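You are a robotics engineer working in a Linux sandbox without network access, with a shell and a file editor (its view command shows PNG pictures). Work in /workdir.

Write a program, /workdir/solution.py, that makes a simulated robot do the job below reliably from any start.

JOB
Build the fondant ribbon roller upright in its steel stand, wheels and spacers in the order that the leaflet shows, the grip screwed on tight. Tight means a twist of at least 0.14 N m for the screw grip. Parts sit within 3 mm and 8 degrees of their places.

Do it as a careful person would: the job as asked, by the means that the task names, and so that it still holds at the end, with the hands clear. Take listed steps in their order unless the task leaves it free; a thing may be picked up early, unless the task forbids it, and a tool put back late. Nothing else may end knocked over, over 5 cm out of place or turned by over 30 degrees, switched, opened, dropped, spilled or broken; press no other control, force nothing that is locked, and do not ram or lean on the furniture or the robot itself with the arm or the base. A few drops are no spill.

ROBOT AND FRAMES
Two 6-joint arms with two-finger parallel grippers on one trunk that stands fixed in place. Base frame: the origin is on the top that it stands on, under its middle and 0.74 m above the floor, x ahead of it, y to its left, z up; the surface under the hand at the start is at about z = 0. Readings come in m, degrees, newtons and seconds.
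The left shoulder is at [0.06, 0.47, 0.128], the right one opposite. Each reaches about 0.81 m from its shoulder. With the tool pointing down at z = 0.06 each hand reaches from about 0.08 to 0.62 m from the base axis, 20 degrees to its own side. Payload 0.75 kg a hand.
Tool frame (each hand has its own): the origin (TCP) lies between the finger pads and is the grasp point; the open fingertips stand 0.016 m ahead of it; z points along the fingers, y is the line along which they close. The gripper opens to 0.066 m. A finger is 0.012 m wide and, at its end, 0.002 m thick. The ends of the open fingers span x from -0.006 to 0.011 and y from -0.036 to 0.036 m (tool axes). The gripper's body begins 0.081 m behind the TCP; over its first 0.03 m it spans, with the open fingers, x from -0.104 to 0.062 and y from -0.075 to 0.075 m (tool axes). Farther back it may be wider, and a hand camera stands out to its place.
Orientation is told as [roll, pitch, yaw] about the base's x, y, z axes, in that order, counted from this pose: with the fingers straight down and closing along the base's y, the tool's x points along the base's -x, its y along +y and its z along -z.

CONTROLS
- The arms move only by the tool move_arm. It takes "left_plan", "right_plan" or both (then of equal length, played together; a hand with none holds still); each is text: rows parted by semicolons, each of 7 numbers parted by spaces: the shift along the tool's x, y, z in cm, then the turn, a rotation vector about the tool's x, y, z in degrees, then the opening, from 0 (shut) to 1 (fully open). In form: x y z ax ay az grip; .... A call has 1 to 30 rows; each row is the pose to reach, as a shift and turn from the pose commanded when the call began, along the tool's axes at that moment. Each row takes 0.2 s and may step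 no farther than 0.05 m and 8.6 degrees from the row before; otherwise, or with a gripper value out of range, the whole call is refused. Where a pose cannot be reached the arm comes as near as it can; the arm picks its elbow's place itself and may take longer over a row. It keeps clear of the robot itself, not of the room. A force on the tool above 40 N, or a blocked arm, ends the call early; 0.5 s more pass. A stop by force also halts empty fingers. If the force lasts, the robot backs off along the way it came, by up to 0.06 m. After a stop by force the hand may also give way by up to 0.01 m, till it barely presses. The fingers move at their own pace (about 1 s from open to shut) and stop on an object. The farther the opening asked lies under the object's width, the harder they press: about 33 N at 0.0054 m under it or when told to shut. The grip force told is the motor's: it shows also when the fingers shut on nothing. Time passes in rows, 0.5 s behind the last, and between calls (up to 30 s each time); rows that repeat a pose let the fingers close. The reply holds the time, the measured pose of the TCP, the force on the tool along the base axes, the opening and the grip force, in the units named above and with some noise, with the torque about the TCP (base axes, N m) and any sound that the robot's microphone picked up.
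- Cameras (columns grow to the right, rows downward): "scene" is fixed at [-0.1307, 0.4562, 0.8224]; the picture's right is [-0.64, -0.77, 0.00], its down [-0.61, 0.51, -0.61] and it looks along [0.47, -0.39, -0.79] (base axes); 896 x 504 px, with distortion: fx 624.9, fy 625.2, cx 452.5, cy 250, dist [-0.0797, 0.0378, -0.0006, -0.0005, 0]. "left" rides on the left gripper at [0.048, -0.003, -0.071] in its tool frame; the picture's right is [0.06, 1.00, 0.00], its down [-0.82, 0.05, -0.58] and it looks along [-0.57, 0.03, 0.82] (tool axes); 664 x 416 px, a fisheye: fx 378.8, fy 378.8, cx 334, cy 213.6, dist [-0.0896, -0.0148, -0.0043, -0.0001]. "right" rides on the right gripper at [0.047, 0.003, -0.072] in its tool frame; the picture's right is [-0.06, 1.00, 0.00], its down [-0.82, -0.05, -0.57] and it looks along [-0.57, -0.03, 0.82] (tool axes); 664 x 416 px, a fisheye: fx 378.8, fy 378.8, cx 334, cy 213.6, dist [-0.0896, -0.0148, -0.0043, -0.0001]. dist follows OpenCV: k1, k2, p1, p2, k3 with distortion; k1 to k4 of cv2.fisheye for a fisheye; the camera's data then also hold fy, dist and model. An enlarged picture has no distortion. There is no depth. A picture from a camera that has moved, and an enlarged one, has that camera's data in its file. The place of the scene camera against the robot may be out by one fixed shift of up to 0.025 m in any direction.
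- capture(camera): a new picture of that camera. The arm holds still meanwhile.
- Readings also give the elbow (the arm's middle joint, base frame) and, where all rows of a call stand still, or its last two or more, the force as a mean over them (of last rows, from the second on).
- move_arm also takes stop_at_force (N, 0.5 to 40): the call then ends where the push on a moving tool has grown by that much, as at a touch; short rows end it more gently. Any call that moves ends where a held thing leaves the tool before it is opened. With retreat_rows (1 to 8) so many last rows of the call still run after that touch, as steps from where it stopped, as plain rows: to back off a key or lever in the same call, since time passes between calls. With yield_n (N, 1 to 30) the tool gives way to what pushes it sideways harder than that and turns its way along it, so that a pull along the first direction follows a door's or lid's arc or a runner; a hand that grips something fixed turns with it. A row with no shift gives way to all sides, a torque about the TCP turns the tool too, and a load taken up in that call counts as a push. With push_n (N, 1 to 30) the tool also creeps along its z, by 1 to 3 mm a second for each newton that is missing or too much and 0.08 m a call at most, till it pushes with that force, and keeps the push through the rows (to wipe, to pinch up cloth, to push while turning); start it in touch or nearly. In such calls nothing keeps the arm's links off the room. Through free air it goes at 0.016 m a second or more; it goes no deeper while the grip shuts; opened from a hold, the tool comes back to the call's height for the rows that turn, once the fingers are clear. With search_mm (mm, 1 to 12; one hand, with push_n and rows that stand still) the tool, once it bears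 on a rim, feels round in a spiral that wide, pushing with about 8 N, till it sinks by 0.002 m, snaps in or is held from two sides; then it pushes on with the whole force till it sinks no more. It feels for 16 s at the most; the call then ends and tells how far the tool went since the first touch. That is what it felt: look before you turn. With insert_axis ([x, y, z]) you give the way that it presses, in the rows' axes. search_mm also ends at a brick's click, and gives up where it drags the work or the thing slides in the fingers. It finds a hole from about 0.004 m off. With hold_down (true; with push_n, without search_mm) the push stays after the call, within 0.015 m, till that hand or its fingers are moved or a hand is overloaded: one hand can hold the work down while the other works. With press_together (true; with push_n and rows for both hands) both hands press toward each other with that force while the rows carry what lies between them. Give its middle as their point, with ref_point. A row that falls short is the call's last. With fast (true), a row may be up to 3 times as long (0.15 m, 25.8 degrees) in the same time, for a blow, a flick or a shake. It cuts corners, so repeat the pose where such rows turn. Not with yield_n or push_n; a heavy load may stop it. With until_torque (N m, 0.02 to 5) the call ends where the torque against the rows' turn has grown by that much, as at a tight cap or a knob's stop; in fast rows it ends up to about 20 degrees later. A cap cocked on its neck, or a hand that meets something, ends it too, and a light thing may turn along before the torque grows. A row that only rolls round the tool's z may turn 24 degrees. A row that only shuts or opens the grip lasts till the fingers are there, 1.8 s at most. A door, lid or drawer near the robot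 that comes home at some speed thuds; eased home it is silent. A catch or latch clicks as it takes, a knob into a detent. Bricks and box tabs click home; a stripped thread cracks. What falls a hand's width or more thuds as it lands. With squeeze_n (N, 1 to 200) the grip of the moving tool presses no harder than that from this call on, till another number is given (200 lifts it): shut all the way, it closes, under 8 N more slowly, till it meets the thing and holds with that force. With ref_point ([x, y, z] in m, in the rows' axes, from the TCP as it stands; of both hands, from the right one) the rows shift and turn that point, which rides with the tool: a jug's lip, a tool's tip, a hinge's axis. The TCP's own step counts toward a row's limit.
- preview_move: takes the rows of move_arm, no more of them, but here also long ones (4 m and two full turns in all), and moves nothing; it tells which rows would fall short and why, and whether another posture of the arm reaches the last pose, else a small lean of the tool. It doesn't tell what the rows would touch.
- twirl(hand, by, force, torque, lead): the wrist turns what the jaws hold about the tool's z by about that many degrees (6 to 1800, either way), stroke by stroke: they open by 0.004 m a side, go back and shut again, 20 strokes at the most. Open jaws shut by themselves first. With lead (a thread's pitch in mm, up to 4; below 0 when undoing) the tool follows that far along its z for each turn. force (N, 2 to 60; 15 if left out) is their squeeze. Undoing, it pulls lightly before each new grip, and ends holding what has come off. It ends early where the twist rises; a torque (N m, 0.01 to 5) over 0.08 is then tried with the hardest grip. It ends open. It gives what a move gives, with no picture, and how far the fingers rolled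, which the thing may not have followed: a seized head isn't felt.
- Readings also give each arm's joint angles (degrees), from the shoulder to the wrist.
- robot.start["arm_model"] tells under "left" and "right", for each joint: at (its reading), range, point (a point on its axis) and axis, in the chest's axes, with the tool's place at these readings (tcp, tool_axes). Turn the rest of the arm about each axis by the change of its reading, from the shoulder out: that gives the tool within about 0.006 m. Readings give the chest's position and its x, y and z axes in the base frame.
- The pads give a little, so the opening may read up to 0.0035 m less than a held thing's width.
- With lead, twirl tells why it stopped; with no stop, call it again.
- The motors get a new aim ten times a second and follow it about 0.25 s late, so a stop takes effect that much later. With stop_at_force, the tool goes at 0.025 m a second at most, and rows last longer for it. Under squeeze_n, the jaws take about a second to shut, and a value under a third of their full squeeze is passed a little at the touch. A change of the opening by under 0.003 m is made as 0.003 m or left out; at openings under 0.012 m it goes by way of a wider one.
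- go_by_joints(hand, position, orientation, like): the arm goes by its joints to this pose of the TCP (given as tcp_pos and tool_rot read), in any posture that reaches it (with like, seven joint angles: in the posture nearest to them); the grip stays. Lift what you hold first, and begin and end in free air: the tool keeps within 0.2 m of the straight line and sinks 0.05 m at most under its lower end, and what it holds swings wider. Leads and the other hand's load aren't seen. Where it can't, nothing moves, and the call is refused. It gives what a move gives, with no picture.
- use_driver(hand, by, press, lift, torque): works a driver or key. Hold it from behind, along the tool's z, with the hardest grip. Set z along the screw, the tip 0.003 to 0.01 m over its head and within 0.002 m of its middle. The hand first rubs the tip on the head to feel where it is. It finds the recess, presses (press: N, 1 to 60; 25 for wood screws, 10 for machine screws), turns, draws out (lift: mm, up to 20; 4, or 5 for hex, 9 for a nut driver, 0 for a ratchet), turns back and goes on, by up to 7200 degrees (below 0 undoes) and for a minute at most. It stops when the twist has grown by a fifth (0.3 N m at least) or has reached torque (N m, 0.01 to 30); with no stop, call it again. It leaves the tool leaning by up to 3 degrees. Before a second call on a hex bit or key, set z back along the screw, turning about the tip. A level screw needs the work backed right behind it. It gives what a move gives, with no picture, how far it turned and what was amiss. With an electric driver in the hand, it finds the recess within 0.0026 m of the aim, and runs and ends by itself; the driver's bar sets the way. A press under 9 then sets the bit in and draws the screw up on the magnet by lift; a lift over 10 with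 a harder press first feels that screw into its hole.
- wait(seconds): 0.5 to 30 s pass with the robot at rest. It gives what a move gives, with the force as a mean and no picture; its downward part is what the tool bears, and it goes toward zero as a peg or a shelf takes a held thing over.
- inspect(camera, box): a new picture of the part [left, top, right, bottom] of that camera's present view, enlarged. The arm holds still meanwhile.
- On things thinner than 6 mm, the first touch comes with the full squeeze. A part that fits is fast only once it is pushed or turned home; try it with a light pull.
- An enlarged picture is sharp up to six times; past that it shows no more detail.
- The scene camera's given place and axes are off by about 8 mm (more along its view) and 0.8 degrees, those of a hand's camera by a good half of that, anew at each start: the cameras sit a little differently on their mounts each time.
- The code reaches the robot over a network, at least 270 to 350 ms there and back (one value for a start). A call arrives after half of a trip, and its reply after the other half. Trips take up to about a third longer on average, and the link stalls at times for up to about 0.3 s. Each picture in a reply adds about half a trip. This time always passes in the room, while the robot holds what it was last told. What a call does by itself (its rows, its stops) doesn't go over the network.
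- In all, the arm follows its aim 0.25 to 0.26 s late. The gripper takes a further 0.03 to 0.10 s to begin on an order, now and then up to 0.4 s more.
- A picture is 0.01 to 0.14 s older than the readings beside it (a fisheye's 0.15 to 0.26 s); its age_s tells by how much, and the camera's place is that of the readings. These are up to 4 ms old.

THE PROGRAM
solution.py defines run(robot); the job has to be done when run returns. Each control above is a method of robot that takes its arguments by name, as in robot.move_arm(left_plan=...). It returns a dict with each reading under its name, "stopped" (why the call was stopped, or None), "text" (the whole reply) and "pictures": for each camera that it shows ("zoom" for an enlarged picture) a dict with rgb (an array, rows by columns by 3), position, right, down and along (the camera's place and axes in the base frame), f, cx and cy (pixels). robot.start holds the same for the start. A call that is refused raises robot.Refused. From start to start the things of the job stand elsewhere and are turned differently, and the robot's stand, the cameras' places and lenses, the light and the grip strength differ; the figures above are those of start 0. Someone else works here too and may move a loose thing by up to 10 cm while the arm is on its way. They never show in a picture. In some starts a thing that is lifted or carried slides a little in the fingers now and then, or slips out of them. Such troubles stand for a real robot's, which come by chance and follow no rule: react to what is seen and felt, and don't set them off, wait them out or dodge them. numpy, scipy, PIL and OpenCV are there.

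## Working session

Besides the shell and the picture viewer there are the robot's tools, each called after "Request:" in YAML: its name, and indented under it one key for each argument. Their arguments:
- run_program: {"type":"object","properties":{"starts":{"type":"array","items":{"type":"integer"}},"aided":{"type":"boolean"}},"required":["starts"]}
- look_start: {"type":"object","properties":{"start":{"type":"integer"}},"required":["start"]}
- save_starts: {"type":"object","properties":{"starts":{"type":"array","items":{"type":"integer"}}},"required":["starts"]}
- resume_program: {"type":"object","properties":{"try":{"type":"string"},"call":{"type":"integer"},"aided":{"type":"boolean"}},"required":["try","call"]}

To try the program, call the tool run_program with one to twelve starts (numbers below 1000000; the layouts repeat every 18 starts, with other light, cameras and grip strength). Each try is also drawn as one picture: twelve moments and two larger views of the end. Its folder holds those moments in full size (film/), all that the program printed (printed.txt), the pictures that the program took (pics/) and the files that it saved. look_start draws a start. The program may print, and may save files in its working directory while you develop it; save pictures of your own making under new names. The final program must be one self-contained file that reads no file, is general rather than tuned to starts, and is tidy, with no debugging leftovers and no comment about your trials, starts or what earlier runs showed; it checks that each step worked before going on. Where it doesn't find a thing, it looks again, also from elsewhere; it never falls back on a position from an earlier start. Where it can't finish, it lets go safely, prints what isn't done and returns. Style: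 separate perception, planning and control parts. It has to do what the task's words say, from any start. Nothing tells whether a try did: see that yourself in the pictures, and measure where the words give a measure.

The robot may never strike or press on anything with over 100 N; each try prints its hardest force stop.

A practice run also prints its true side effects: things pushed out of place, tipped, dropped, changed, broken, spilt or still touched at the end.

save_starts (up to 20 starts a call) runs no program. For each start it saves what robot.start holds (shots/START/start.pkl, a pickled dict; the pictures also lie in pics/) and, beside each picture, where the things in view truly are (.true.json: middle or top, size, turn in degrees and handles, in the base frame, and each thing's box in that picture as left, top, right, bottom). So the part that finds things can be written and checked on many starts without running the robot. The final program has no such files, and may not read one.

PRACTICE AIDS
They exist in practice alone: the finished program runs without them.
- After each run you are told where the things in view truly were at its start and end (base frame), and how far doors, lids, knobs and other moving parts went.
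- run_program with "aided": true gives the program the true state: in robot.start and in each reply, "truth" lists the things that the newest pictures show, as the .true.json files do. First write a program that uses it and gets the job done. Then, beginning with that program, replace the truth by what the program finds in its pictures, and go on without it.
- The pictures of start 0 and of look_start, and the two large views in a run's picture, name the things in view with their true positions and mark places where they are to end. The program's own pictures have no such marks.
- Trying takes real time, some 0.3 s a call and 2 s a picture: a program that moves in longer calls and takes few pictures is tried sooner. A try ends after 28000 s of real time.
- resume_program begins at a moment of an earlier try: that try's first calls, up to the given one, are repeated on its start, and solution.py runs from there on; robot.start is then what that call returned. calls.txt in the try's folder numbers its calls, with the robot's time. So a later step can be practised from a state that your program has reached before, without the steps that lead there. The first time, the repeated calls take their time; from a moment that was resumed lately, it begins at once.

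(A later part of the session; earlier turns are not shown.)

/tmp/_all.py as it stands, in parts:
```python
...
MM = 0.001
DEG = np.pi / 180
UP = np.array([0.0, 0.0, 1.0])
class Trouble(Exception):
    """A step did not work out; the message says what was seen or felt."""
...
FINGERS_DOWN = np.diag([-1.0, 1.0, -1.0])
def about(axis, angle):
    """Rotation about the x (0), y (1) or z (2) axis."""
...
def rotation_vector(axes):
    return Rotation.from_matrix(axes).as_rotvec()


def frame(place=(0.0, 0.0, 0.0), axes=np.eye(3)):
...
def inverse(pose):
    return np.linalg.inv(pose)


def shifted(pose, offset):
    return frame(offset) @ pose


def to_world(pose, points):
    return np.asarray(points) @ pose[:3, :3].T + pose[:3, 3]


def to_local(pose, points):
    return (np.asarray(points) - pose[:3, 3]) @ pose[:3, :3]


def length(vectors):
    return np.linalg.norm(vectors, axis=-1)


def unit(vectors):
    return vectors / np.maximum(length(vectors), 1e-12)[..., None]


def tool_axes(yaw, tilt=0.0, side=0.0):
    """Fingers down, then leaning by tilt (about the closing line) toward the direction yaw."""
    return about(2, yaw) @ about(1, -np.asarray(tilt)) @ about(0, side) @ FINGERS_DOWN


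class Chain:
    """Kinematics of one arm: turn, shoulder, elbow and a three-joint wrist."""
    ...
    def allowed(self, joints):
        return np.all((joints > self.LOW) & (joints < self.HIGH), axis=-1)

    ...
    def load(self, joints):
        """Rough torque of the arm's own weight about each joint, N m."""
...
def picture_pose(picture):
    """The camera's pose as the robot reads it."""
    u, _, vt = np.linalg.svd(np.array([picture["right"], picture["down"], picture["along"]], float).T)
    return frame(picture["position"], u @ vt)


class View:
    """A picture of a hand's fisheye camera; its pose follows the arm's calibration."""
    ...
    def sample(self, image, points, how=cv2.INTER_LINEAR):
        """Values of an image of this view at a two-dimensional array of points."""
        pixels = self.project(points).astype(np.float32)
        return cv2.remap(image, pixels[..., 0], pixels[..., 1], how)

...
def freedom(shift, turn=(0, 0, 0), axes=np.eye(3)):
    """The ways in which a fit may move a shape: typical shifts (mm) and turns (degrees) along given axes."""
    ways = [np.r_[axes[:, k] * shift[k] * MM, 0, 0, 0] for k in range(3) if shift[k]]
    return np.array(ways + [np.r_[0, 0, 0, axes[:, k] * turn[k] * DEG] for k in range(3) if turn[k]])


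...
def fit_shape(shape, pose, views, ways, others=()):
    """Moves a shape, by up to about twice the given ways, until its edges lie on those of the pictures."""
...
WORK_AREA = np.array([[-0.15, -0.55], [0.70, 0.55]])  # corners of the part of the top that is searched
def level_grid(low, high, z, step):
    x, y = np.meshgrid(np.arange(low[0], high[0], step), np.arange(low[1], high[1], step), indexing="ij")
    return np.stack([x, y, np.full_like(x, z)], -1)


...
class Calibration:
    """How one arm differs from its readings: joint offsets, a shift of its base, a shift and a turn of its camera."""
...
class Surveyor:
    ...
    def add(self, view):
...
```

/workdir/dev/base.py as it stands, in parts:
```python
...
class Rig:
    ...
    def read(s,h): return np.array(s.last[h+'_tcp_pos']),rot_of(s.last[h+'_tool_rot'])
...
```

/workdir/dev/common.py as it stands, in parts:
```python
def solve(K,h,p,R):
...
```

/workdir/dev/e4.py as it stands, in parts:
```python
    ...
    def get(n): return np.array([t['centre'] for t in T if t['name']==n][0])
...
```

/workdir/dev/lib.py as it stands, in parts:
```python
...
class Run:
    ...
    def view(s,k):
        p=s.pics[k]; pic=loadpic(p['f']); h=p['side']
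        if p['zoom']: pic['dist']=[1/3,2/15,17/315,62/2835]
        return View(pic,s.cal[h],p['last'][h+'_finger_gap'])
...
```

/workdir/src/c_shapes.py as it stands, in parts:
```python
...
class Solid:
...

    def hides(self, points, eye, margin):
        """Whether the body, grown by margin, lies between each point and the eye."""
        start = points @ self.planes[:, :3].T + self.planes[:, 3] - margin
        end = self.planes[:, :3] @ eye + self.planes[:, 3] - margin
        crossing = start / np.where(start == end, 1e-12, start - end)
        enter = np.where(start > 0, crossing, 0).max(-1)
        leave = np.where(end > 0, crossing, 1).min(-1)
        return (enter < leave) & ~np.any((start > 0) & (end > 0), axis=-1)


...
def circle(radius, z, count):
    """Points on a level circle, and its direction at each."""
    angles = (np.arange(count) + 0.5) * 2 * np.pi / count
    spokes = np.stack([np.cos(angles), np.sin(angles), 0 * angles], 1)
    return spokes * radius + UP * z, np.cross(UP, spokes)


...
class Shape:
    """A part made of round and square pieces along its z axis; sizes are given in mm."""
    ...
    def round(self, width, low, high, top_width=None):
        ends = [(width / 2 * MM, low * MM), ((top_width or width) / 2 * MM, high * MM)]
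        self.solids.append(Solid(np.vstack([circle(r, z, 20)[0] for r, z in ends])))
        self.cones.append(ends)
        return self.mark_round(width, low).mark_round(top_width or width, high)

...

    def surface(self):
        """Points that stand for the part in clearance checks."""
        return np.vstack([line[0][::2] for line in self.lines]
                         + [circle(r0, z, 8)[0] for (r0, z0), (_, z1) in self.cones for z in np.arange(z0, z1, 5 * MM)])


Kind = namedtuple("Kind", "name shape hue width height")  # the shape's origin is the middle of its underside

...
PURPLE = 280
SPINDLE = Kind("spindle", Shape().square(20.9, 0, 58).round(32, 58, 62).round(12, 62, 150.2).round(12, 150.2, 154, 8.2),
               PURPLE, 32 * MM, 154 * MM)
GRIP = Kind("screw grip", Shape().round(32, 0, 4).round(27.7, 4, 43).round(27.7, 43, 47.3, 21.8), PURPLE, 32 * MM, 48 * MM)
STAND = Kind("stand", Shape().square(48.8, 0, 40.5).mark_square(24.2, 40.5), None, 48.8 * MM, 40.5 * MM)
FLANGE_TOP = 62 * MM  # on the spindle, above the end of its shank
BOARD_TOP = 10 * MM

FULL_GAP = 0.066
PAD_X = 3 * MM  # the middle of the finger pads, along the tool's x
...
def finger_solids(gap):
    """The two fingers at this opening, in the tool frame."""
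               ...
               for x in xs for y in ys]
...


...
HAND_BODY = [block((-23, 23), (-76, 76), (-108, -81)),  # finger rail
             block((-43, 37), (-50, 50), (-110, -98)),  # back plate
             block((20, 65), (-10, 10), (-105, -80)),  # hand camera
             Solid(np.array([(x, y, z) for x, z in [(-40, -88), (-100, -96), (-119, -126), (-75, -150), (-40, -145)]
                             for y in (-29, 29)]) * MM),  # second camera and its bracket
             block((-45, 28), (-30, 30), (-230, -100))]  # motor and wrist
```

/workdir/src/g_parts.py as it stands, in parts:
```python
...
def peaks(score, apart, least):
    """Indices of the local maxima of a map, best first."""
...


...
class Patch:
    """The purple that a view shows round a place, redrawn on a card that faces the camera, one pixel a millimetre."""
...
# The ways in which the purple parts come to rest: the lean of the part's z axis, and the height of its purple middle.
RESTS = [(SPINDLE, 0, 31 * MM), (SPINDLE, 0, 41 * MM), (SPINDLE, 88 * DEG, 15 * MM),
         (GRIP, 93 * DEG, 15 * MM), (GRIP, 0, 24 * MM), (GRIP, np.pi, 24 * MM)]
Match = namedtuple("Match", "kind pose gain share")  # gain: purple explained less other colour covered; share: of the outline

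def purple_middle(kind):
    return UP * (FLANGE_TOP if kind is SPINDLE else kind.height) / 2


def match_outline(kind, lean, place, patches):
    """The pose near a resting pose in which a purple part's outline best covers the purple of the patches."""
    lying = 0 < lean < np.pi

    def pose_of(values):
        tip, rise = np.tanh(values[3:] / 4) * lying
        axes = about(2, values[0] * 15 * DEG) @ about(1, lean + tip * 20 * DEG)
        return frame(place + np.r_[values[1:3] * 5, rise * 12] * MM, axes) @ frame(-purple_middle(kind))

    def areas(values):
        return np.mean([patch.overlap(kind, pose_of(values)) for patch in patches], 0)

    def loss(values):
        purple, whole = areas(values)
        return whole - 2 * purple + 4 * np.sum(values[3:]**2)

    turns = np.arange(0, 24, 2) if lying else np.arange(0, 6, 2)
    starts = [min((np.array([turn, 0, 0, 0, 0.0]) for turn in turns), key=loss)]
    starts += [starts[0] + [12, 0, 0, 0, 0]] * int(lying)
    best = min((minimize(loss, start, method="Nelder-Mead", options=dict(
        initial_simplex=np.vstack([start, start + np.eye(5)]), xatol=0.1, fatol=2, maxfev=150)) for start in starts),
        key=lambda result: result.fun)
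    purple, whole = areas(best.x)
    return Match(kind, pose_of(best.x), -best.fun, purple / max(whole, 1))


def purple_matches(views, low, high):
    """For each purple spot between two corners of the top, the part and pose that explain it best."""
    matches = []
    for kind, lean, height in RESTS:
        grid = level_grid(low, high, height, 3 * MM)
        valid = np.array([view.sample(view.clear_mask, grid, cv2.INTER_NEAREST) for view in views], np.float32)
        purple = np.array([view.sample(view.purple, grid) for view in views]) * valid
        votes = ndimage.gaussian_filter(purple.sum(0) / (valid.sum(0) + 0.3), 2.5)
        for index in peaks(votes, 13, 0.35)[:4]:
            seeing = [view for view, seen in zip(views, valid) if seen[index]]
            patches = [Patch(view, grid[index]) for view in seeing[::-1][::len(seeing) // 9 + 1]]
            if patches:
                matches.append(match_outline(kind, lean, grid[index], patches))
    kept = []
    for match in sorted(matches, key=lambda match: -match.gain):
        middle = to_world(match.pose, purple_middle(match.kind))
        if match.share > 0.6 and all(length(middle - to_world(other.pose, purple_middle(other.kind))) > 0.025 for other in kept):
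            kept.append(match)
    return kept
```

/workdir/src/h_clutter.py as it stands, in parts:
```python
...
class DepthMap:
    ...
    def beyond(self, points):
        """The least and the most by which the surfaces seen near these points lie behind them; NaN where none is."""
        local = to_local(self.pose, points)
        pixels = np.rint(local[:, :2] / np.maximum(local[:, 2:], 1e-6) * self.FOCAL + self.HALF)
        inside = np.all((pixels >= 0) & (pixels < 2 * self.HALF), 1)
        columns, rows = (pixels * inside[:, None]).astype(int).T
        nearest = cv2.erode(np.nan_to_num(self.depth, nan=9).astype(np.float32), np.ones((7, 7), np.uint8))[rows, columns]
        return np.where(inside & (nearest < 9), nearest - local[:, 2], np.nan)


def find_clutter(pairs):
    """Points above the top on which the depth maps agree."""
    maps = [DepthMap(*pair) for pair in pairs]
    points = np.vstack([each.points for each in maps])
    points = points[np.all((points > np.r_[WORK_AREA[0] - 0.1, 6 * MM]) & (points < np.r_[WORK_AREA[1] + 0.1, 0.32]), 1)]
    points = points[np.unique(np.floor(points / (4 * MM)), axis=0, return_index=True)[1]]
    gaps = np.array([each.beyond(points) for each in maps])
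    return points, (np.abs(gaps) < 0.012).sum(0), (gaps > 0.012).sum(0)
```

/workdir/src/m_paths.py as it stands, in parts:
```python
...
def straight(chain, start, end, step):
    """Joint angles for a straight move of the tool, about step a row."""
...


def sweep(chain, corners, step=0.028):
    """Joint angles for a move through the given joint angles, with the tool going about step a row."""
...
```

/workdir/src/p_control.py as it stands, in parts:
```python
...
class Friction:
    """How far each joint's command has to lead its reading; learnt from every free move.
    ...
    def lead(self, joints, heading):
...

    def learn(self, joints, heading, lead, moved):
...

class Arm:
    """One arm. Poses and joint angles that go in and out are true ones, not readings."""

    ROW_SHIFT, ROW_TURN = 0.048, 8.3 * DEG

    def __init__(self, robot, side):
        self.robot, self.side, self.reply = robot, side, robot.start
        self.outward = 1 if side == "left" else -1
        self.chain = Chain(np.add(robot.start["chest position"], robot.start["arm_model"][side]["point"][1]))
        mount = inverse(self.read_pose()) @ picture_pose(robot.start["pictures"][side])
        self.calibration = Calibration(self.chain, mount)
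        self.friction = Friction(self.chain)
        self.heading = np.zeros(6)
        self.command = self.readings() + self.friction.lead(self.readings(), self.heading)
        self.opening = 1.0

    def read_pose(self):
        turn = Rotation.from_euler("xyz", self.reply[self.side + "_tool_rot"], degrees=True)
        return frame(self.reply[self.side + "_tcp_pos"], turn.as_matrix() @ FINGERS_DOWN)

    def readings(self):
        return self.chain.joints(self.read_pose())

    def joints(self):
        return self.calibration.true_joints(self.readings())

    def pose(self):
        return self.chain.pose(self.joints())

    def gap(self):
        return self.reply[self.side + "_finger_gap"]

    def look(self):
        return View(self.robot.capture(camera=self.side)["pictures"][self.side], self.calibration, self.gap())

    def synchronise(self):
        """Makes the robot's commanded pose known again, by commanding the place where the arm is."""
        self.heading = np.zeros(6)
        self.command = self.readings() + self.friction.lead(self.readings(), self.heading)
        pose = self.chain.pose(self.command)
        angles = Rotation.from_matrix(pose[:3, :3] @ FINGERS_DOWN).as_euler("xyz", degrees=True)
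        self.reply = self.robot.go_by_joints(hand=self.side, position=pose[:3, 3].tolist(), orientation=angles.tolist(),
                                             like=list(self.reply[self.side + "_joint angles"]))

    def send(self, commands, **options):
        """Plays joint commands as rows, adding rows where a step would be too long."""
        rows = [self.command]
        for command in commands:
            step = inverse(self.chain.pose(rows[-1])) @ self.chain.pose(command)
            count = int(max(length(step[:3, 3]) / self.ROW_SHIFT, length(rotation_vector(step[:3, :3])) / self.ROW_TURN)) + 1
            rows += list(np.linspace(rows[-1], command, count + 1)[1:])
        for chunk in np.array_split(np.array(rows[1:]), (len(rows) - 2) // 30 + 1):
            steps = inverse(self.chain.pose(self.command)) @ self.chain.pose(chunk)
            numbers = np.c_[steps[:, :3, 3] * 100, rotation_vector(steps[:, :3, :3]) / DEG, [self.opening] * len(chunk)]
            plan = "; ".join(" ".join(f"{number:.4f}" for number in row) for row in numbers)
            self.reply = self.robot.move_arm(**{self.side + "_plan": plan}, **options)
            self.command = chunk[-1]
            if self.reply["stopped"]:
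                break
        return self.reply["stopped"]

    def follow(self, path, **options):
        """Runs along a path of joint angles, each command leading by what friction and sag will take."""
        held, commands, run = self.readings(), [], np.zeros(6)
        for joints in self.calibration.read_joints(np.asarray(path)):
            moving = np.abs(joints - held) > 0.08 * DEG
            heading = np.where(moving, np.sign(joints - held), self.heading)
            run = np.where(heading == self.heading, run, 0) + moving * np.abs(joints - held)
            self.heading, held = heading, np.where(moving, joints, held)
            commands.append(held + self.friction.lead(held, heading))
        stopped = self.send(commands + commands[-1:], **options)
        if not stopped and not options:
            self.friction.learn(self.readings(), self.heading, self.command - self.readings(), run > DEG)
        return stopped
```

View /tmp/m.png

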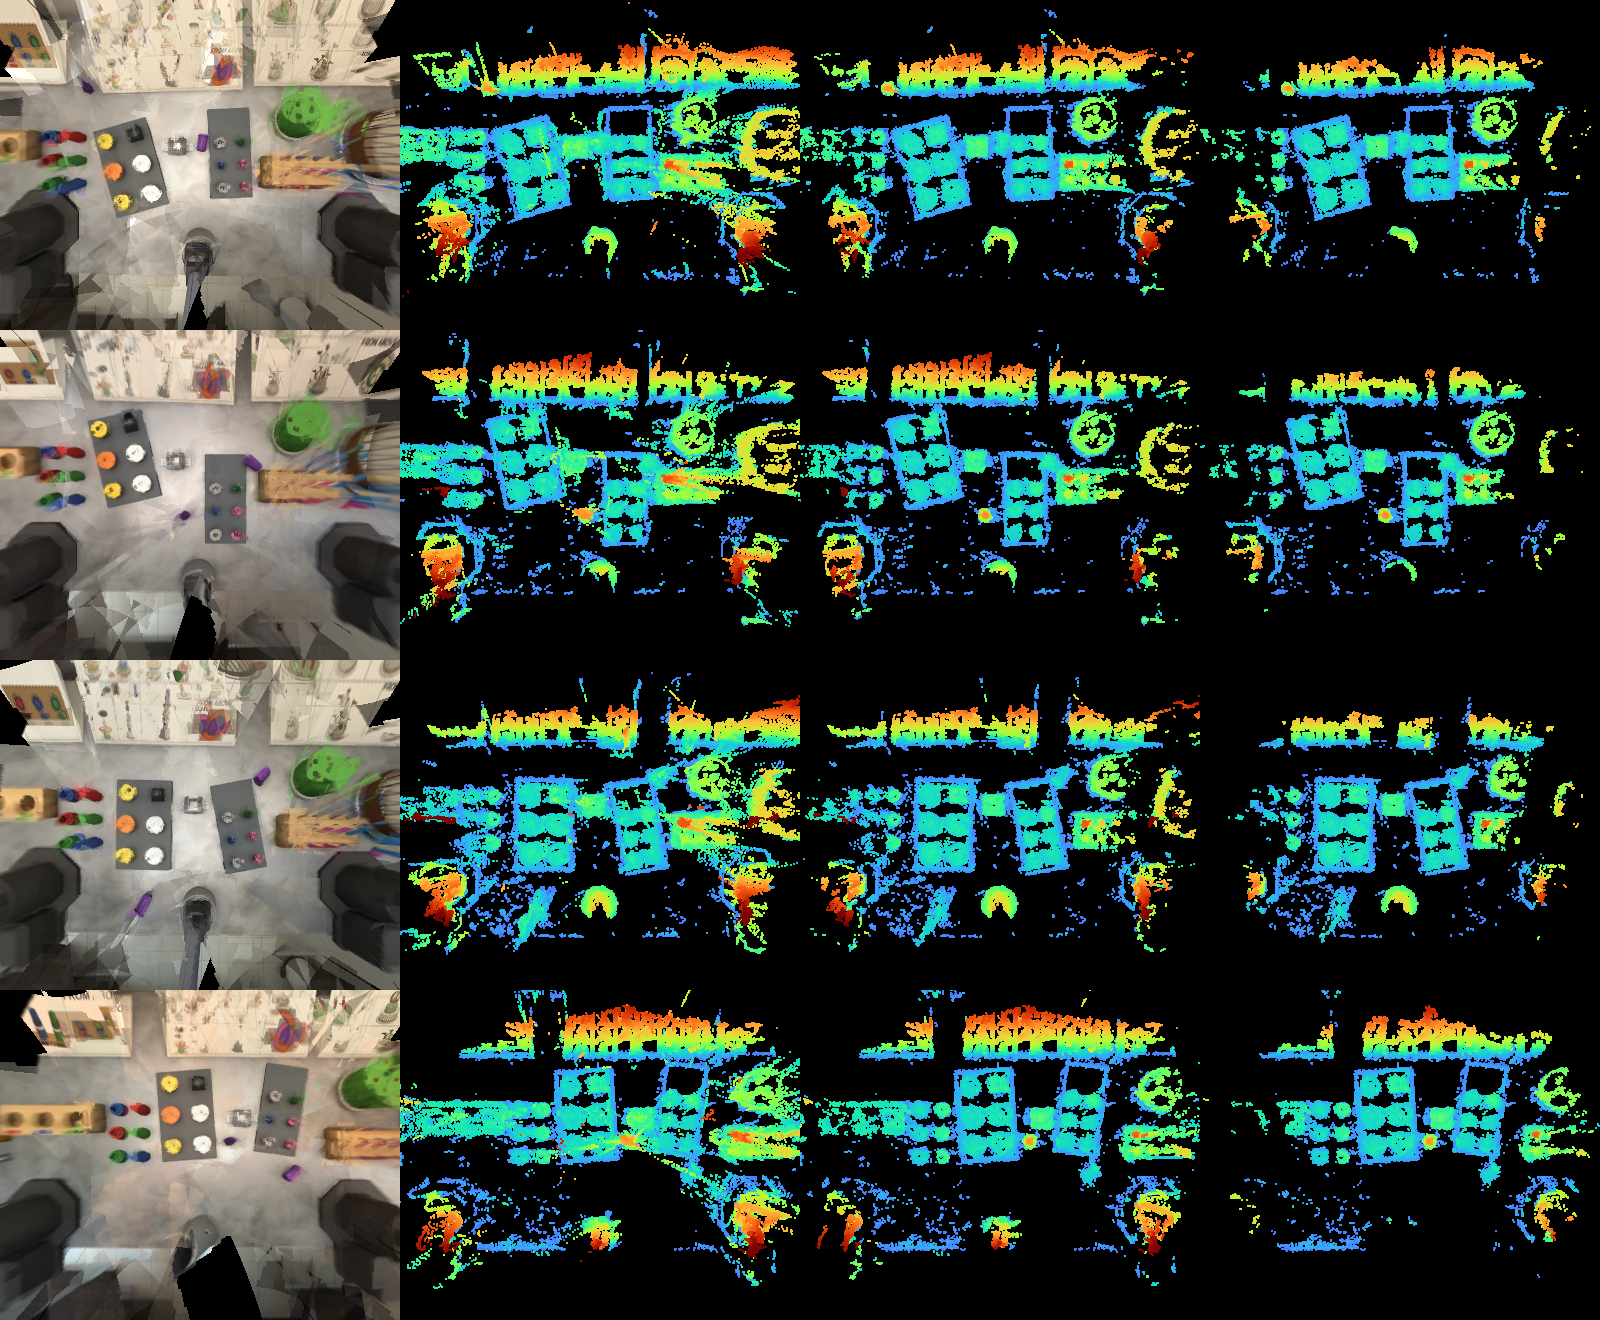

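```bash
cd /workdir && python - <<'E'
p='/workdir/src/h_clutter.py'; s=open(p).read()
s=s.replace('"""The least and the most by which the surfaces seen near these points lie behind them; NaN where none is."""','"""How far the nearest surface seen round each point lies behind it; NaN where none was seen."""')
a=s.index("    return points, (np.abs")
s=s[:a]+'''    agreeing, denying = (np.abs(gaps) < 0.012).sum(0), (gaps > 0.012).sum(0)
    points = points[(agreeing > denying) & ((agreeing > 1) | (points[:, 2] > 0.03))]
    return points[cKDTree(points).query_ball_point(points, 9 * MM, return_length=True) > 5]
'''
open(p,'w').write(s)

p='/workdir/src/g_parts.py'; s=open(p).read()
a=s.index("def purple_matches")
s=s[:a]+'''def refit(kind, pose, views, slack=1.5, others=()):
    """Fits a part that rests at about this pose; slack is the shift to expect, in mm."""
    if abs(pose[2, 2]) > np.cos(5 * DEG):
        upright = frame(pose[:3, 3], about(2, np.arctan2(pose[1, 0], pose[0, 0])) @ about(0, np.pi * (pose[2, 2] < 0)))
        return fit_shape(kind.shape, upright, views, freedom((slack, slack, 0), (0, 0, 7 * (kind is SPINDLE))), others)
    level = about(2, np.arctan2(pose[1, 2], pose[0, 2]))
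    solid = len(views) > 1
    ways = freedom((slack, slack, 0.3 + solid), (0, 1 + 2 * solid, 2), level)
    if kind is SPINDLE:
        ways = np.vstack([ways, freedom((0, 0, 0), (0, 0, 15), pose[:3, :3])])
    return fit_shape(kind.shape, pose, views, ways, others)


def find_purple(kind, views, low, high):
    """The pose of the spindle or the grip between two corners of the top; or None."""
    found = []
    for lean, height in RESTS[kind.name]:
        grid = level_grid(low, high, height, 3 * MM)
        valid = np.array([view.sample(view.clear_mask, grid, cv2.INTER_NEAREST) for view in views], np.float32)
        purple = np.array([view.sample(view.purple, grid) for view in views]) * valid
        votes = ndimage.gaussian_filter(purple.sum(0) / (valid.sum(0) + 0.3), 2.5)
        for index in peaks(votes, 13, 0.3)[:4]:
            seeing = [view for view, seen in zip(views, valid) if seen[index]]
            seeing = seeing[::-1][::len(seeing) // 9 + 1]
            if len(seeing) > 1:
                pose, share = match_outline(kind, lean, grid[index], [Patch(view, grid[index]) for view in seeing])
                if share > 0.45:
                    fit = refit(kind, pose, seeing)
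                    found.append((fit.support * share, fit.pose))
    score, pose = max(found, key=lambda entry: entry[0], default=(0, None))
    return pose if score > 0.24 else None
'''
a=s.index("RESTS = ["); b=s.index("def purple_middle")
s=s[:a]+'''RESTS = {SPINDLE.name: [(0, 31 * MM), (0, 31 * MM + BOARD_TOP), (88 * DEG, 15 * MM)],
         GRIP.name: [(93 * DEG, 15 * MM), (93 * DEG, 15 * MM + BOARD_TOP), (0, 24 * MM), (np.pi, 24 * MM)]}


'''+s[b:]
s=s.replace("    return Match(kind, pose_of(best.x), -best.fun, purple / max(whole, 1))","    return pose_of(best.x), purple / max(whole, 1)")
s=s.replace('"""The pose near a resting pose in which a purple part\'s outline best covers the purple of the patches."""','"""The pose near a resting one in which a part\'s outline best covers the patches\' purple, and the purple share of it."""')
open(p,'w').write(s)

p='/workdir/src/c_shapes.py'; s=open(p).read()
a=s.index("    def surface(self):"); b=s.index("Kind = namedtuple")
s=s[:a].rstrip()+"\n\n\n"+s[b:]
s=s.replace('''    def hides(self, points, eye, margin):''','''    def surface(self, spacing):
        """Points all over the surface, about spacing apart."""
        points = [self.corners]
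        for a, b, c in self.corners[ConvexHull(self.corners).simplices]:
            count = int(max(length(a - b), length(b - c), length(c - a)) / spacing) + 1
            points.append([a + (i * (b - a) + j * (c - a)) / count for i in range(count + 1) for j in range(count + 1 - i)])
        points = np.vstack(points)
        return points[np.unique(np.floor(points / (0.8 * spacing)), axis=0, return_index=True)[1]]

    def hides(self, points, eye, margin):''')
s=s.replace('''BOARD_TOP = 10 * MM
''','''BOARD_TOP = 10 * MM
SOCKET_FLOOR = 5 * MM  # where the spindle's shank ends in the stand
''')
s=s.replace('''FLANGE_TOP = 62''','''PEG = Kind("peg", Shape().round(20, 0, 20).round(12, 20, 30), None, 20 * MM, 30 * MM)
FLANGE_TOP = 62''')
open(p,'w').write(s)
E
cat > src/k_room.py <<'E'
# ----------------------------------------------------------------------------
# Planning: the room that the hands have
# ----------------------------------------------------------------------------


class Part:
    """A thing of known shape, and where it is believed to be."""

    def __init__(self, kind, pose):
        self.kind, self.pose = kind, pose

    def distance(self, points):
        return np.min([solid.distance(to_local(self.pose, points)) for solid in self.kind.shape.solids], 0)


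def disk(radius):
    span = np.arange(-int(radius), int(radius) + 1)
    return (np.hypot(span[:, None], span) <= radius + 0.3).astype(np.uint8)


def carried(poses, points):
    """Points of the tool frame at each of many tool poses."""
    return np.einsum("pij,nj->pni", poses[:, :3, :3], points) + poses[:, None, :3, 3]


@functools.lru_cache
def finger_points(gap):
    return np.vstack([points for solid in finger_solids(gap)
                      for points in (solid.surface(14 * MM), [p for p in solid.surface(4 * MM) if p[2] > -8 * MM])])


BODY_POINTS = np.vstack([solid.surface(16 * MM) for solid in HAND_BODY])


class HeightMap:
    """The height of whatever stands on the top, grown by a series of margins."""

    CELL = 2 * MM
    CORNERS = WORK_AREA + [[-0.2], [0.2]]
    MARGINS = np.array([0, 2, 4, 7, 10, 14, 20, 28]) * MM
    ROBOT = [((0.0, 0.0), 0.05, 0.6), ((0.06, 0.47), 0.10, 0.16), ((0.06, -0.47), 0.10, 0.16)]  # place, radius, height

    def __init__(self, clutter, parts):
        self.top = np.zeros(np.int32((self.CORNERS[1] - self.CORNERS[0]) / self.CELL), np.float32)
        np.maximum.at(self.top, self.cells(clutter), clutter[:, 2])
        self.top = cv2.dilate(self.top, disk(1))
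        for place, radius, height in self.ROBOT:
            self.add_column(circle(radius, height, 20)[0] + [*place, 0])
        for part in parts:
            for solid in part.kind.shape.solids:
                self.add_column(to_world(part.pose, solid.corners))
        self.levels = [cv2.dilate(self.top, disk(margin / self.CELL)) + margin for margin in self.MARGINS]

    def cells(self, points):
        index = np.clip(np.rint((points[..., :2] - self.CORNERS[0]) / self.CELL).astype(int), 0, np.array(self.top.shape) - 1)
        return index[..., 0], index[..., 1]

    def add_column(self, corners):
        column = np.zeros_like(self.top)
        outline = cv2.convexHull(np.int32((corners[:, 1::-1] - self.CORNERS[0, ::-1]) / self.CELL * 16))
        self.top = np.maximum(self.top, cv2.fillConvexPoly(column, outline, float(corners[:, 2].max()), shift=4))

    def room(self, points):
        """For each set of points, the widest margin that all of them keep; below zero if they keep none."""
        rows, columns = self.cells(points)
        room, clear = np.full(len(points), -MM), np.arange(len(points))
        for margin, level in zip(self.MARGINS, self.levels):
            clear = clear[np.all(points[clear, :, 2] > level[rows[clear], columns[clear]], 1)]
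            room[clear] = margin
        return room

    def rooms(self, chain, joints, gap, load=None):
        """The room of the fingers (with the points of a load), and that of the hand's body and the arm."""
        tools, elbows, wrists, _ = chain.links(joints)
        shares = np.linspace(0, 1, 8)[:, None, None]
        links = np.concatenate([elbows + shares * (wrists - elbows), elbows + shares / 3 * (chain.shoulder - elbows)])
        arm_clear = self.room(links.swapaxes(0, 1) - 0.03 * UP) >= self.MARGINS[-1]
        fingers = finger_points(round(gap, 3))
        return (self.room(carried(tools, fingers if load is None else np.vstack([fingers, load]))),
                np.where(arm_clear, self.room(carried(tools, BODY_POINTS)), -MM))

    def free_spots(self, radius):
        """Places on the bare top in front of the robot with nothing within radius, the roomiest first."""
        taken = cv2.morphologyEx(np.uint8(self.top > 0), cv2.MORPH_CLOSE, disk(8))
        space = ndimage.distance_transform_edt(~ndimage.binary_fill_holes(taken)) * self.CELL
        places = level_grid((0.06, -0.36), (0.50, 0.37), 0, 0.02).reshape(-1, 3)
        spots = []
        for place in places[np.argsort(-space[self.cells(places)])]:
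            if space[self.cells(place)] > radius and all(length(place - spot) > 0.05 for spot in spots):
                spots.append(place)
        return spots[:14]


class Scene:
    """All that is known to stand on the top."""

    def __init__(self, clutter, stand, spindle, grip, rings):
        self.stand, self.spindle, self.grip = Part(STAND, stand), Part(SPINDLE, spindle), Part(GRIP, grip)
        self.loose_rings, self.stack = rings, []
        self.parts = [self.stand, self.spindle, self.grip] + rings + [Part(PEG, frame(ring.pose[:3, 3] * [1, 1, 0])) for ring in rings]
        away = np.min([part.distance(clutter) - (8 + 10 * (part.kind is SPINDLE)) * MM for part in self.parts], 0) > 0
        self.clutter = clutter[away]
        self.clutter[self.clutter[:, 2] < 2 * BOARD_TOP, 2] = BOARD_TOP

    def heights(self, without=None):
        return HeightMap(self.clutter, [part for part in self.parts if part is not without])

    def around(self, part):
        """Shapes and poses of the parts that may hide this one."""
        return [(other.kind.shape, other.pose) for other in self.parts
                if other is not part and other.kind is not PEG and length(other.pose[:2, 3] - part.pose[:2, 3]) < 0.12]


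E
cat > src/l_grasps.py <<'E'
# ----------------------------------------------------------------------------
# Planning: grasps, and the steps that bring a part to its place
# ----------------------------------------------------------------------------

Grasp = namedtuple("Grasp", "pose width cost")  # pose: the tool in the part's frame
HOVER = 0.05  # the hands come down on everything from this far above
SPINS = frame(axes=about(2, np.arange(24) * 15 * DEG))


def grasp_across(height, width, lean, depth, cost=0.0, x=PAD_X):
    """Fingers on either side of a part's axis at this height, leaning from it by lean degrees; lengths in mm."""
    return Grasp(frame(UP * height * MM, tool_axes(0, lean * DEG)) @ frame([-x, 0, -depth * MM]), width * MM, cost)


SCREWING_GRASP = grasp_across(32, 27.7, 0, 8, x=0.0)


def grasps_of(kind):
    steep = [sign * lean for lean in (35, 42, 50, 57) for sign in (-1, 1)]
    if kind is SPINDLE:
        return ([grasp_across(125, 12, lean, 8, abs(lean) / 10) for lean in (0, -10, 10, -20, 20)]
                + [grasp_across(76, 12, lean, 8) for lean in steep]
                + [grasp_across(69, 12, lean, 8) for lean in (-110, -90, -70, 70, 90, 110)])
    if kind is GRIP:
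        by_ends = [Grasp(frame(UP * 23.6 * MM, about(0, sign * np.pi / 2)) @ frame([-PAD_X, 0, -7.5 * MM]), 47.3 * MM, 1.5)
                   for sign in (-1, 1)]
        return ([SCREWING_GRASP] + by_ends + [grasp_across(32, 27.7, lean, 8, 0.5) for lean in (-20, 20, -160, 160, 180)]
                + [grasp_across(26, 27.7, lean, 8) for lean in steep + [-140, -130, 130, 140]]
                + [grasp_across(height, 27.7, lean, depth, cost + abs(height - 24) / 15) for height in (13, 24, 36)
                   for lean in (-110, -90, -70, 70, 90, 110) for depth, cost in ((8, 0), (12, 1.5))])
    return [grasp_across(kind.height / MM / 2, kind.width / MM, lean, depth, cost + abs(lean) / 10)
            for lean in (0, -10, 10, -20, 20, -30, 30) for depth, cost in ((8, 0), (11.5, 1.5), (14.5, 4))]


def opening_for(grasp):
    return min(grasp.width + 16 * MM, FULL_GAP)


def posture_costs(chain, tools, heights, gap):
    """How awkward each tool pose is; infinite where it, or the way down to it, is out of reach or blocked."""
    joints, above = chain.joints(tools), chain.joints(shifted(tools, UP * HOVER))
    costs = np.full(len(tools), np.inf)
    possible = chain.allowed(joints) & chain.allowed(above) & (np.abs(above - joints).max(-1) < 40 * DEG)
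    possible &= np.abs(tools[:, 2, 1]) < np.sin(25 * DEG)
    if possible.any():
        fingers, body = heights.rooms(chain, joints[possible], gap)
        spare = np.minimum(np.minimum(above - chain.LOW, chain.HIGH - above), np.minimum(joints - chain.LOW, chain.HIGH - joints))
        costs[possible] = (np.interp(fingers / MM, [-1, 0, 2, 4, 7], [np.inf, 5, 2, 0.5, 0])
                           + np.interp(body / MM, [2, 4, 7, 10, 14, 20, 28], [np.inf, 12, 6, 3, 1.5, 0.5, 0])
                           + np.sum(np.maximum(1 - spare[possible] / (20 * DEG), 0), 1) * 2
                           + np.abs(joints[possible, 5]) / np.pi + 12 * np.abs(tools[possible, 2, 1]))
    return np.nan_to_num(costs, nan=np.inf, posinf=np.inf)


def level_y(pose):
    """The pose turned about its own z axis so that, if it leans, its y axis is level."""
    if abs(pose[2, 2]) > np.cos(5 * DEG):
        return pose
    y = unit(np.cross(UP, pose[:3, 2]))
    return frame(pose[:3, 3], np.c_[np.cross(y, pose[:3, 2]), y, pose[:3, 2]])


def cost_table(chains, heights, poses, grasps):
    """Posture costs by a part's pose, arm, grasp and turn about the part's axis."""
    spun = np.array([level_y(pose) for pose in poses])[:, None] @ SPINS
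    table = [[posture_costs(chain, (spun @ grasp.pose).reshape(-1, 4, 4), heights, opening_for(grasp)).reshape(spun.shape[:2])
              for grasp in grasps] for chain in chains]
    return np.moveaxis(np.array(table), 2, 0)


def resting_poses(kind, heights):
    """Poses in which a part can be put down on the way, to be taken again otherwise."""
    poses = []
    for spot in heights.free_spots(kind.width / 2 + 0.02):
        poses.append(frame(spot))
        if kind.hue == PURPLE:
            lean, height = next(rest for rest in RESTS[kind.name] if rest[0])
            poses += [frame(spot + UP * height, about(2, yaw) @ about(1, lean)) @ frame(-purple_middle(kind))
                      for yaw in np.arange(8) * np.pi / 4]
    axis = np.linspace(0, kind.height, 8)[:, None] * UP
    return [pose for pose in poses
            if not heights.levels[-1][heights.cells(to_world(pose, axis))].max() > HeightMap.MARGINS[-1] + MM]


Step = namedtuple("Step", "arm grasp tool rest")  # take the part with the tool here; put it down at rest, unless that is None


def plan_step(chains, scene, part, goals):
    """The next step on the cheapest way of a part to one of its goals: straight there, or by one or two regrasps."""
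    grasps, heights = grasps_of(part.kind), scene.heights(without=part)
    own = np.array([grasp.cost for grasp in grasps])
    taking = cost_table(chains, scene.heights(), [part.pose], grasps)[0]
    placing = (cost_table(chains, heights, goals, grasps) + 0.6 * np.arange(len(goals))[:, None, None, None]).min(0)
    placing = placing.reshape(placing.shape[:2] + (4, 6)).min(2).max(2) if part.kind is SPINDLE else placing.min(2)
    if part.kind is GRIP:
        placing[:, [grasp is not SCREWING_GRASP for grasp in grasps]] = np.inf
    regrasp = 10.0
    onward, rests = [placing], [None]
    if (taking.min(2) + own + placing).min() > regrasp:
        poses = resting_poses(part.kind, heights)
        if poses:
            resting = cost_table(chains, heights, poses, grasps).min(3)
            after = placing
            for _ in range(2):
                via = resting + (resting + own + after).min((1, 2))[:, None, None] + regrasp
                after = np.minimum(placing, via.min(0))
            onward, rests = onward + list(via), rests + poses
    total = np.array(onward) + taking.min(2) + own
    if not np.isfinite(total.min()):
        raise Trouble(f"no hand has room to move the {part.kind.name}")
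    rest, arm, grasp = np.unravel_index(total.argmin(), total.shape)
    tool = level_y(part.pose) @ SPINS[taking[arm, grasp].argmin()] @ grasps[grasp].pose
    return Step(arm, grasps[grasp], tool, rests[rest])


def best_placing(chain, heights, poses, held, gap):
    """Of some poses for a held part, the one that the arm reaches best; the first ones are preferred."""
    poses = np.asarray(poses)
    costs = posture_costs(chain, (poses @ inverse(held)).reshape(-1, 4, 4), heights, gap).reshape(poses.shape[:2])
    costs += 0.6 * np.arange(len(poses))[:, None]
    if not np.isfinite(costs.min()):
        raise Trouble("the hand has no room to put the part down")
    return poses[np.unravel_index(costs.argmin(), costs.shape)]


E
cat >> src/m_paths.py <<'E'
def within_reach(chain, pose):
    """Joint angles for a pose, or for the nearest one toward the shoulder that can be reached; or None."""
    inward = unit((chain.shoulder - pose[:3, 3]) * [1, 1, 0])
    joints = chain.joints(shifted(pose, np.arange(0, 0.25, 0.01)[:, None] * inward))
    return next(iter(joints[chain.allowed(joints)]), None)


def route(chain, heights, start, end, gap, load=None):
    """A path of joint angles between two postures, rising over whatever is in the way."""
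    def raised(joints):
        above = [within_reach(chain, shifted(chain.pose(joints), UP * rise)) for rise in (0.04, 0.08, 0.13, 0.19, 0.25)]
        return [joints] + [each for each in above if each is not None]

    def cost(path):
        fingers, body = heights.rooms(chain, path, gap, load)
        return np.sum(np.interp(np.minimum(fingers, body) / MM, [-1, 4, 10, 20, 28], [200, 30, 5, 0.5, 0])) + len(path) / 4

    ways = [[start, up, down, end] for up in raised(start) for down in raised(end)]
    corners = min(ways, key=lambda corners: cost(sweep(chain, corners, 0.012)))
    if np.min(heights.rooms(chain, sweep(chain, corners, 0.012)[3:-3], gap, load), initial=1) < 0:
        raise Trouble("the arm has no free way")
    return sweep(chain, corners)


E
python - <<'E'
p='/workdir/src/p_control.py'; s=open(p).read()
a=s.index("class Arm:")
s=s[:a]+'''class Arm:
    """One arm. Poses and joint angles that go in and out are true ones, not readings."""

    ROW_SHIFT, ROW_TURN = 0.048, 8.3 * DEG

    def __init__(self, robot, side):
        self.robot, self.side, self.reply = robot, side, robot.start
        self.outward = 1 if side == "left" else -1
        self.read_chain = Chain(np.add(robot.start["chest position"], robot.start["arm_model"][side]["point"][1]))
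        self.calibration = Calibration(self.read_chain, inverse(self.read_pose()) @ picture_pose(robot.start["pictures"][side]))
        self.chain = self.calibration.chain
        self.friction = Friction(self.read_chain)
        self.opening = 1.0
        self.synchronise()

    def read_pose(self):
        turn = Rotation.from_euler("xyz", self.reply[self.side + "_tool_rot"], degrees=True)
        return frame(self.reply[self.side + "_tcp_pos"], turn.as_matrix() @ FINGERS_DOWN)

    def readings(self):
        return self.read_chain.joints(self.read_pose())

    def joints(self):
        return self.readings() + self.calibration.offsets

    def pose(self):
        return self.chain.pose(self.joints())

    def gap(self):
        return self.reply[self.side + "_finger_gap"]

    def look(self):
        return View(self.robot.capture(camera=self.side)["pictures"][self.side], self.calibration, self.gap())

    def look_closely(self, points):
        """An enlarged picture of the part of the hand's view that holds these points."""
        pixels = self.calibration.pixels(self.readings(), points)
        low, high = np.clip([pixels.min(0) - 15, pixels.max(0) + 15], 0, self.calibration.picture_size).astype(int).tolist()
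        return View(self.robot.inspect(camera=self.side, box=low + high)["pictures"]["zoom"], self.calibration, self.gap())

    def synchronise(self):
        """Makes the robot's commanded pose known again, by commanding the place where the arm is."""
        self.heading = np.zeros(6)
        self.command = self.readings() + self.friction.lead(self.readings(), self.heading)
        pose = self.read_chain.pose(self.command)
        angles = Rotation.from_matrix(pose[:3, :3] @ FINGERS_DOWN).as_euler("xyz", degrees=True)
        self.reply = self.robot.go_by_joints(hand=self.side, position=pose[:3, 3].tolist(), orientation=angles.tolist(),
                                             like=list(self.reply[self.side + "_joint angles"]))

    def send(self, commands, **options):
        """Plays joint commands as rows, adding rows where a step would be too long; tells why it stopped early, if it did."""
        rows = [self.command]
        for command in commands:
            step = inverse(self.read_chain.pose(rows[-1])) @ self.read_chain.pose(command)
            count = int(max(length(step[:3, 3]) / self.ROW_SHIFT, length(rotation_vector(step[:3, :3])) / self.ROW_TURN)) + 1
            rows += list(np.linspace(rows[-1], command, count + 1)[1:])
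        for chunk in np.array_split(np.array(rows[1:]), (len(rows) - 2) // 30 + 1):
            steps = inverse(self.read_chain.pose(self.command)) @ self.read_chain.pose(chunk)
            numbers = np.c_[steps[:, :3, 3] * 100, rotation_vector(steps[:, :3, :3]) / DEG, [self.opening] * len(chunk)]
            plan = "; ".join(" ".join(f"{number:.4f}" for number in row) for row in numbers)
            self.reply = self.robot.move_arm(**{self.side + "_plan": plan}, **options)
            self.command = chunk[-1]
            if self.reply["stopped"]:
                stopped = self.reply["stopped"]
                self.synchronise()
                return stopped
        return None

    def follow(self, path, bias=0.0, **options):
        """Runs along a path of joint angles, each command leading by what friction and sag will take."""
        if not np.isfinite(path).all():
            raise Trouble("a move lies out of the arm's reach")
        held, commands, run = self.readings(), [], np.zeros(6)
        for joints in path - self.calibration.offsets:
            moving = np.abs(joints - held) > 0.08 * DEG
            heading = np.where(moving, np.sign(joints - held), self.heading)
            run = np.where(heading == self.heading, run, 0) + moving * np.abs(joints - held)
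            bias = np.where(heading == self.heading, bias, 0)
            self.heading, held = heading, np.where(moving, joints, held)
            commands.append(held + self.friction.lead(held, heading) + bias)
        stopped = self.send(commands + commands[-1:], **options)
        if not stopped and not options:
            self.friction.learn(self.readings(), self.heading, self.command - self.readings(), run > DEG)
        return stopped

    def glide(self, pose, step=0.012, **options):
        """Moves the tool straight to a pose; joints that go on as before keep the lead that they have shown to need."""
        bias = self.command - self.readings() - self.friction.lead(self.readings(), self.heading)
        return self.follow(straight(self.chain, self.pose(), pose, step), np.clip(bias, -0.15 * DEG, 0.15 * DEG), **options)

    def centre(self, point, target):
        """Brings a point of the tool frame straight over a target, with the wrist alone: its joints stick least."""
        for _ in range(3):
            lever = self.pose()[:3, :3] @ point
            miss = (target - self.pose()[:3, 3] - lever)[:2]
            if length(miss) < 0.35 * MM:
                break
            jacobian = self.chain.jacobian(self.joints())[:, 3:5]
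            effect = (jacobian[:3] + np.cross(jacobian[3:].T, lever).T)[:2]
            change = np.r_[0, 0, 0, np.linalg.solve(effect.T @ effect + 0.03**2 * np.eye(2), effect.T @ miss), 0]
            heading = np.where(np.abs(change) > 0.03 * DEG, np.sign(change), self.heading)
            turned = self.readings() + change + self.friction.lead(self.readings(), 0.85 * heading)
            command = np.where(heading == self.heading, self.command + change, turned)
            self.heading = heading
            self.send([command, command])

    def set_fingers(self, gap):
        self.opening = gap / FULL_GAP
        self.send([self.command] * 2)


'''
open(p,'w').write(s)
E
python - <<'E'
import json,glob
print(open(glob.glob('/workdir/runs/007_start27/pics/139_zoom.json')[0]).read()); print(open(glob.glob('/workdir/runs/007_start27/pics/138_left.json')[0]).read())
import pickle
L=pickle.load(open('/workdir/runs/007_start27/log.pkl','rb'))
for n,kw,d in L:
    if n=='inspect': print(kw,d['pictures']); print(d.get('text')); break
print([(kw['left_plan'].split()[-1],d['left_finger_gap']) for n,kw,d in L if n=='move_arm' and 'left_plan' in kw and float(kw['left_plan'].split()[-1])<1])
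E
```

```text
{"position": [0.3479, 0.1746, 0.2794], "right": [0.8025, -0.5966, 0.012], "down": [-0.5438, -0.723, 0.4261], "along": [-0.2455, -0.3485, -0.9046], "f": 1557.9, "cx": 395.9, "cy": 581.4, "age_s": 0.232}
{"position": [0.3478, 0.1746, 0.2793], "right": [0.8025, -0.5966, 0.0117], "down": [-0.5438, -0.7231, 0.426], "along": [-0.2457, -0.3482, -0.9047], "f": 378.8, "cx": 334.0, "cy": 213.6, "fy": 378.8, "dist": [-0.0896, -0.0148, -0.0043, -0.0001], "model": "fisheye", "age_s": 0.23}
{'camera': 'left', 'box': [245, 83, 395, 233]} {'zoom': {'position': array([0.3479, 0.1746, 0.2794]), 'right': array([ 0.8025, -0.5966,  0.012 ]), 'down': array([-0.5438, -0.723 ,  0.4261]), 'along': array([-0.2455, -0.3485, -0.9046]), 'f': 1557.9, 'cx': 395.9, 'cy': 581.4, 'age_s': 0.232}}
4.11 times; it has an f, cx and cy of its own
[('0.7500', 0.0502), ('0.5000', 0.033), ('0.2500', 0.0172), ('0.1000', 0.0059)]
```

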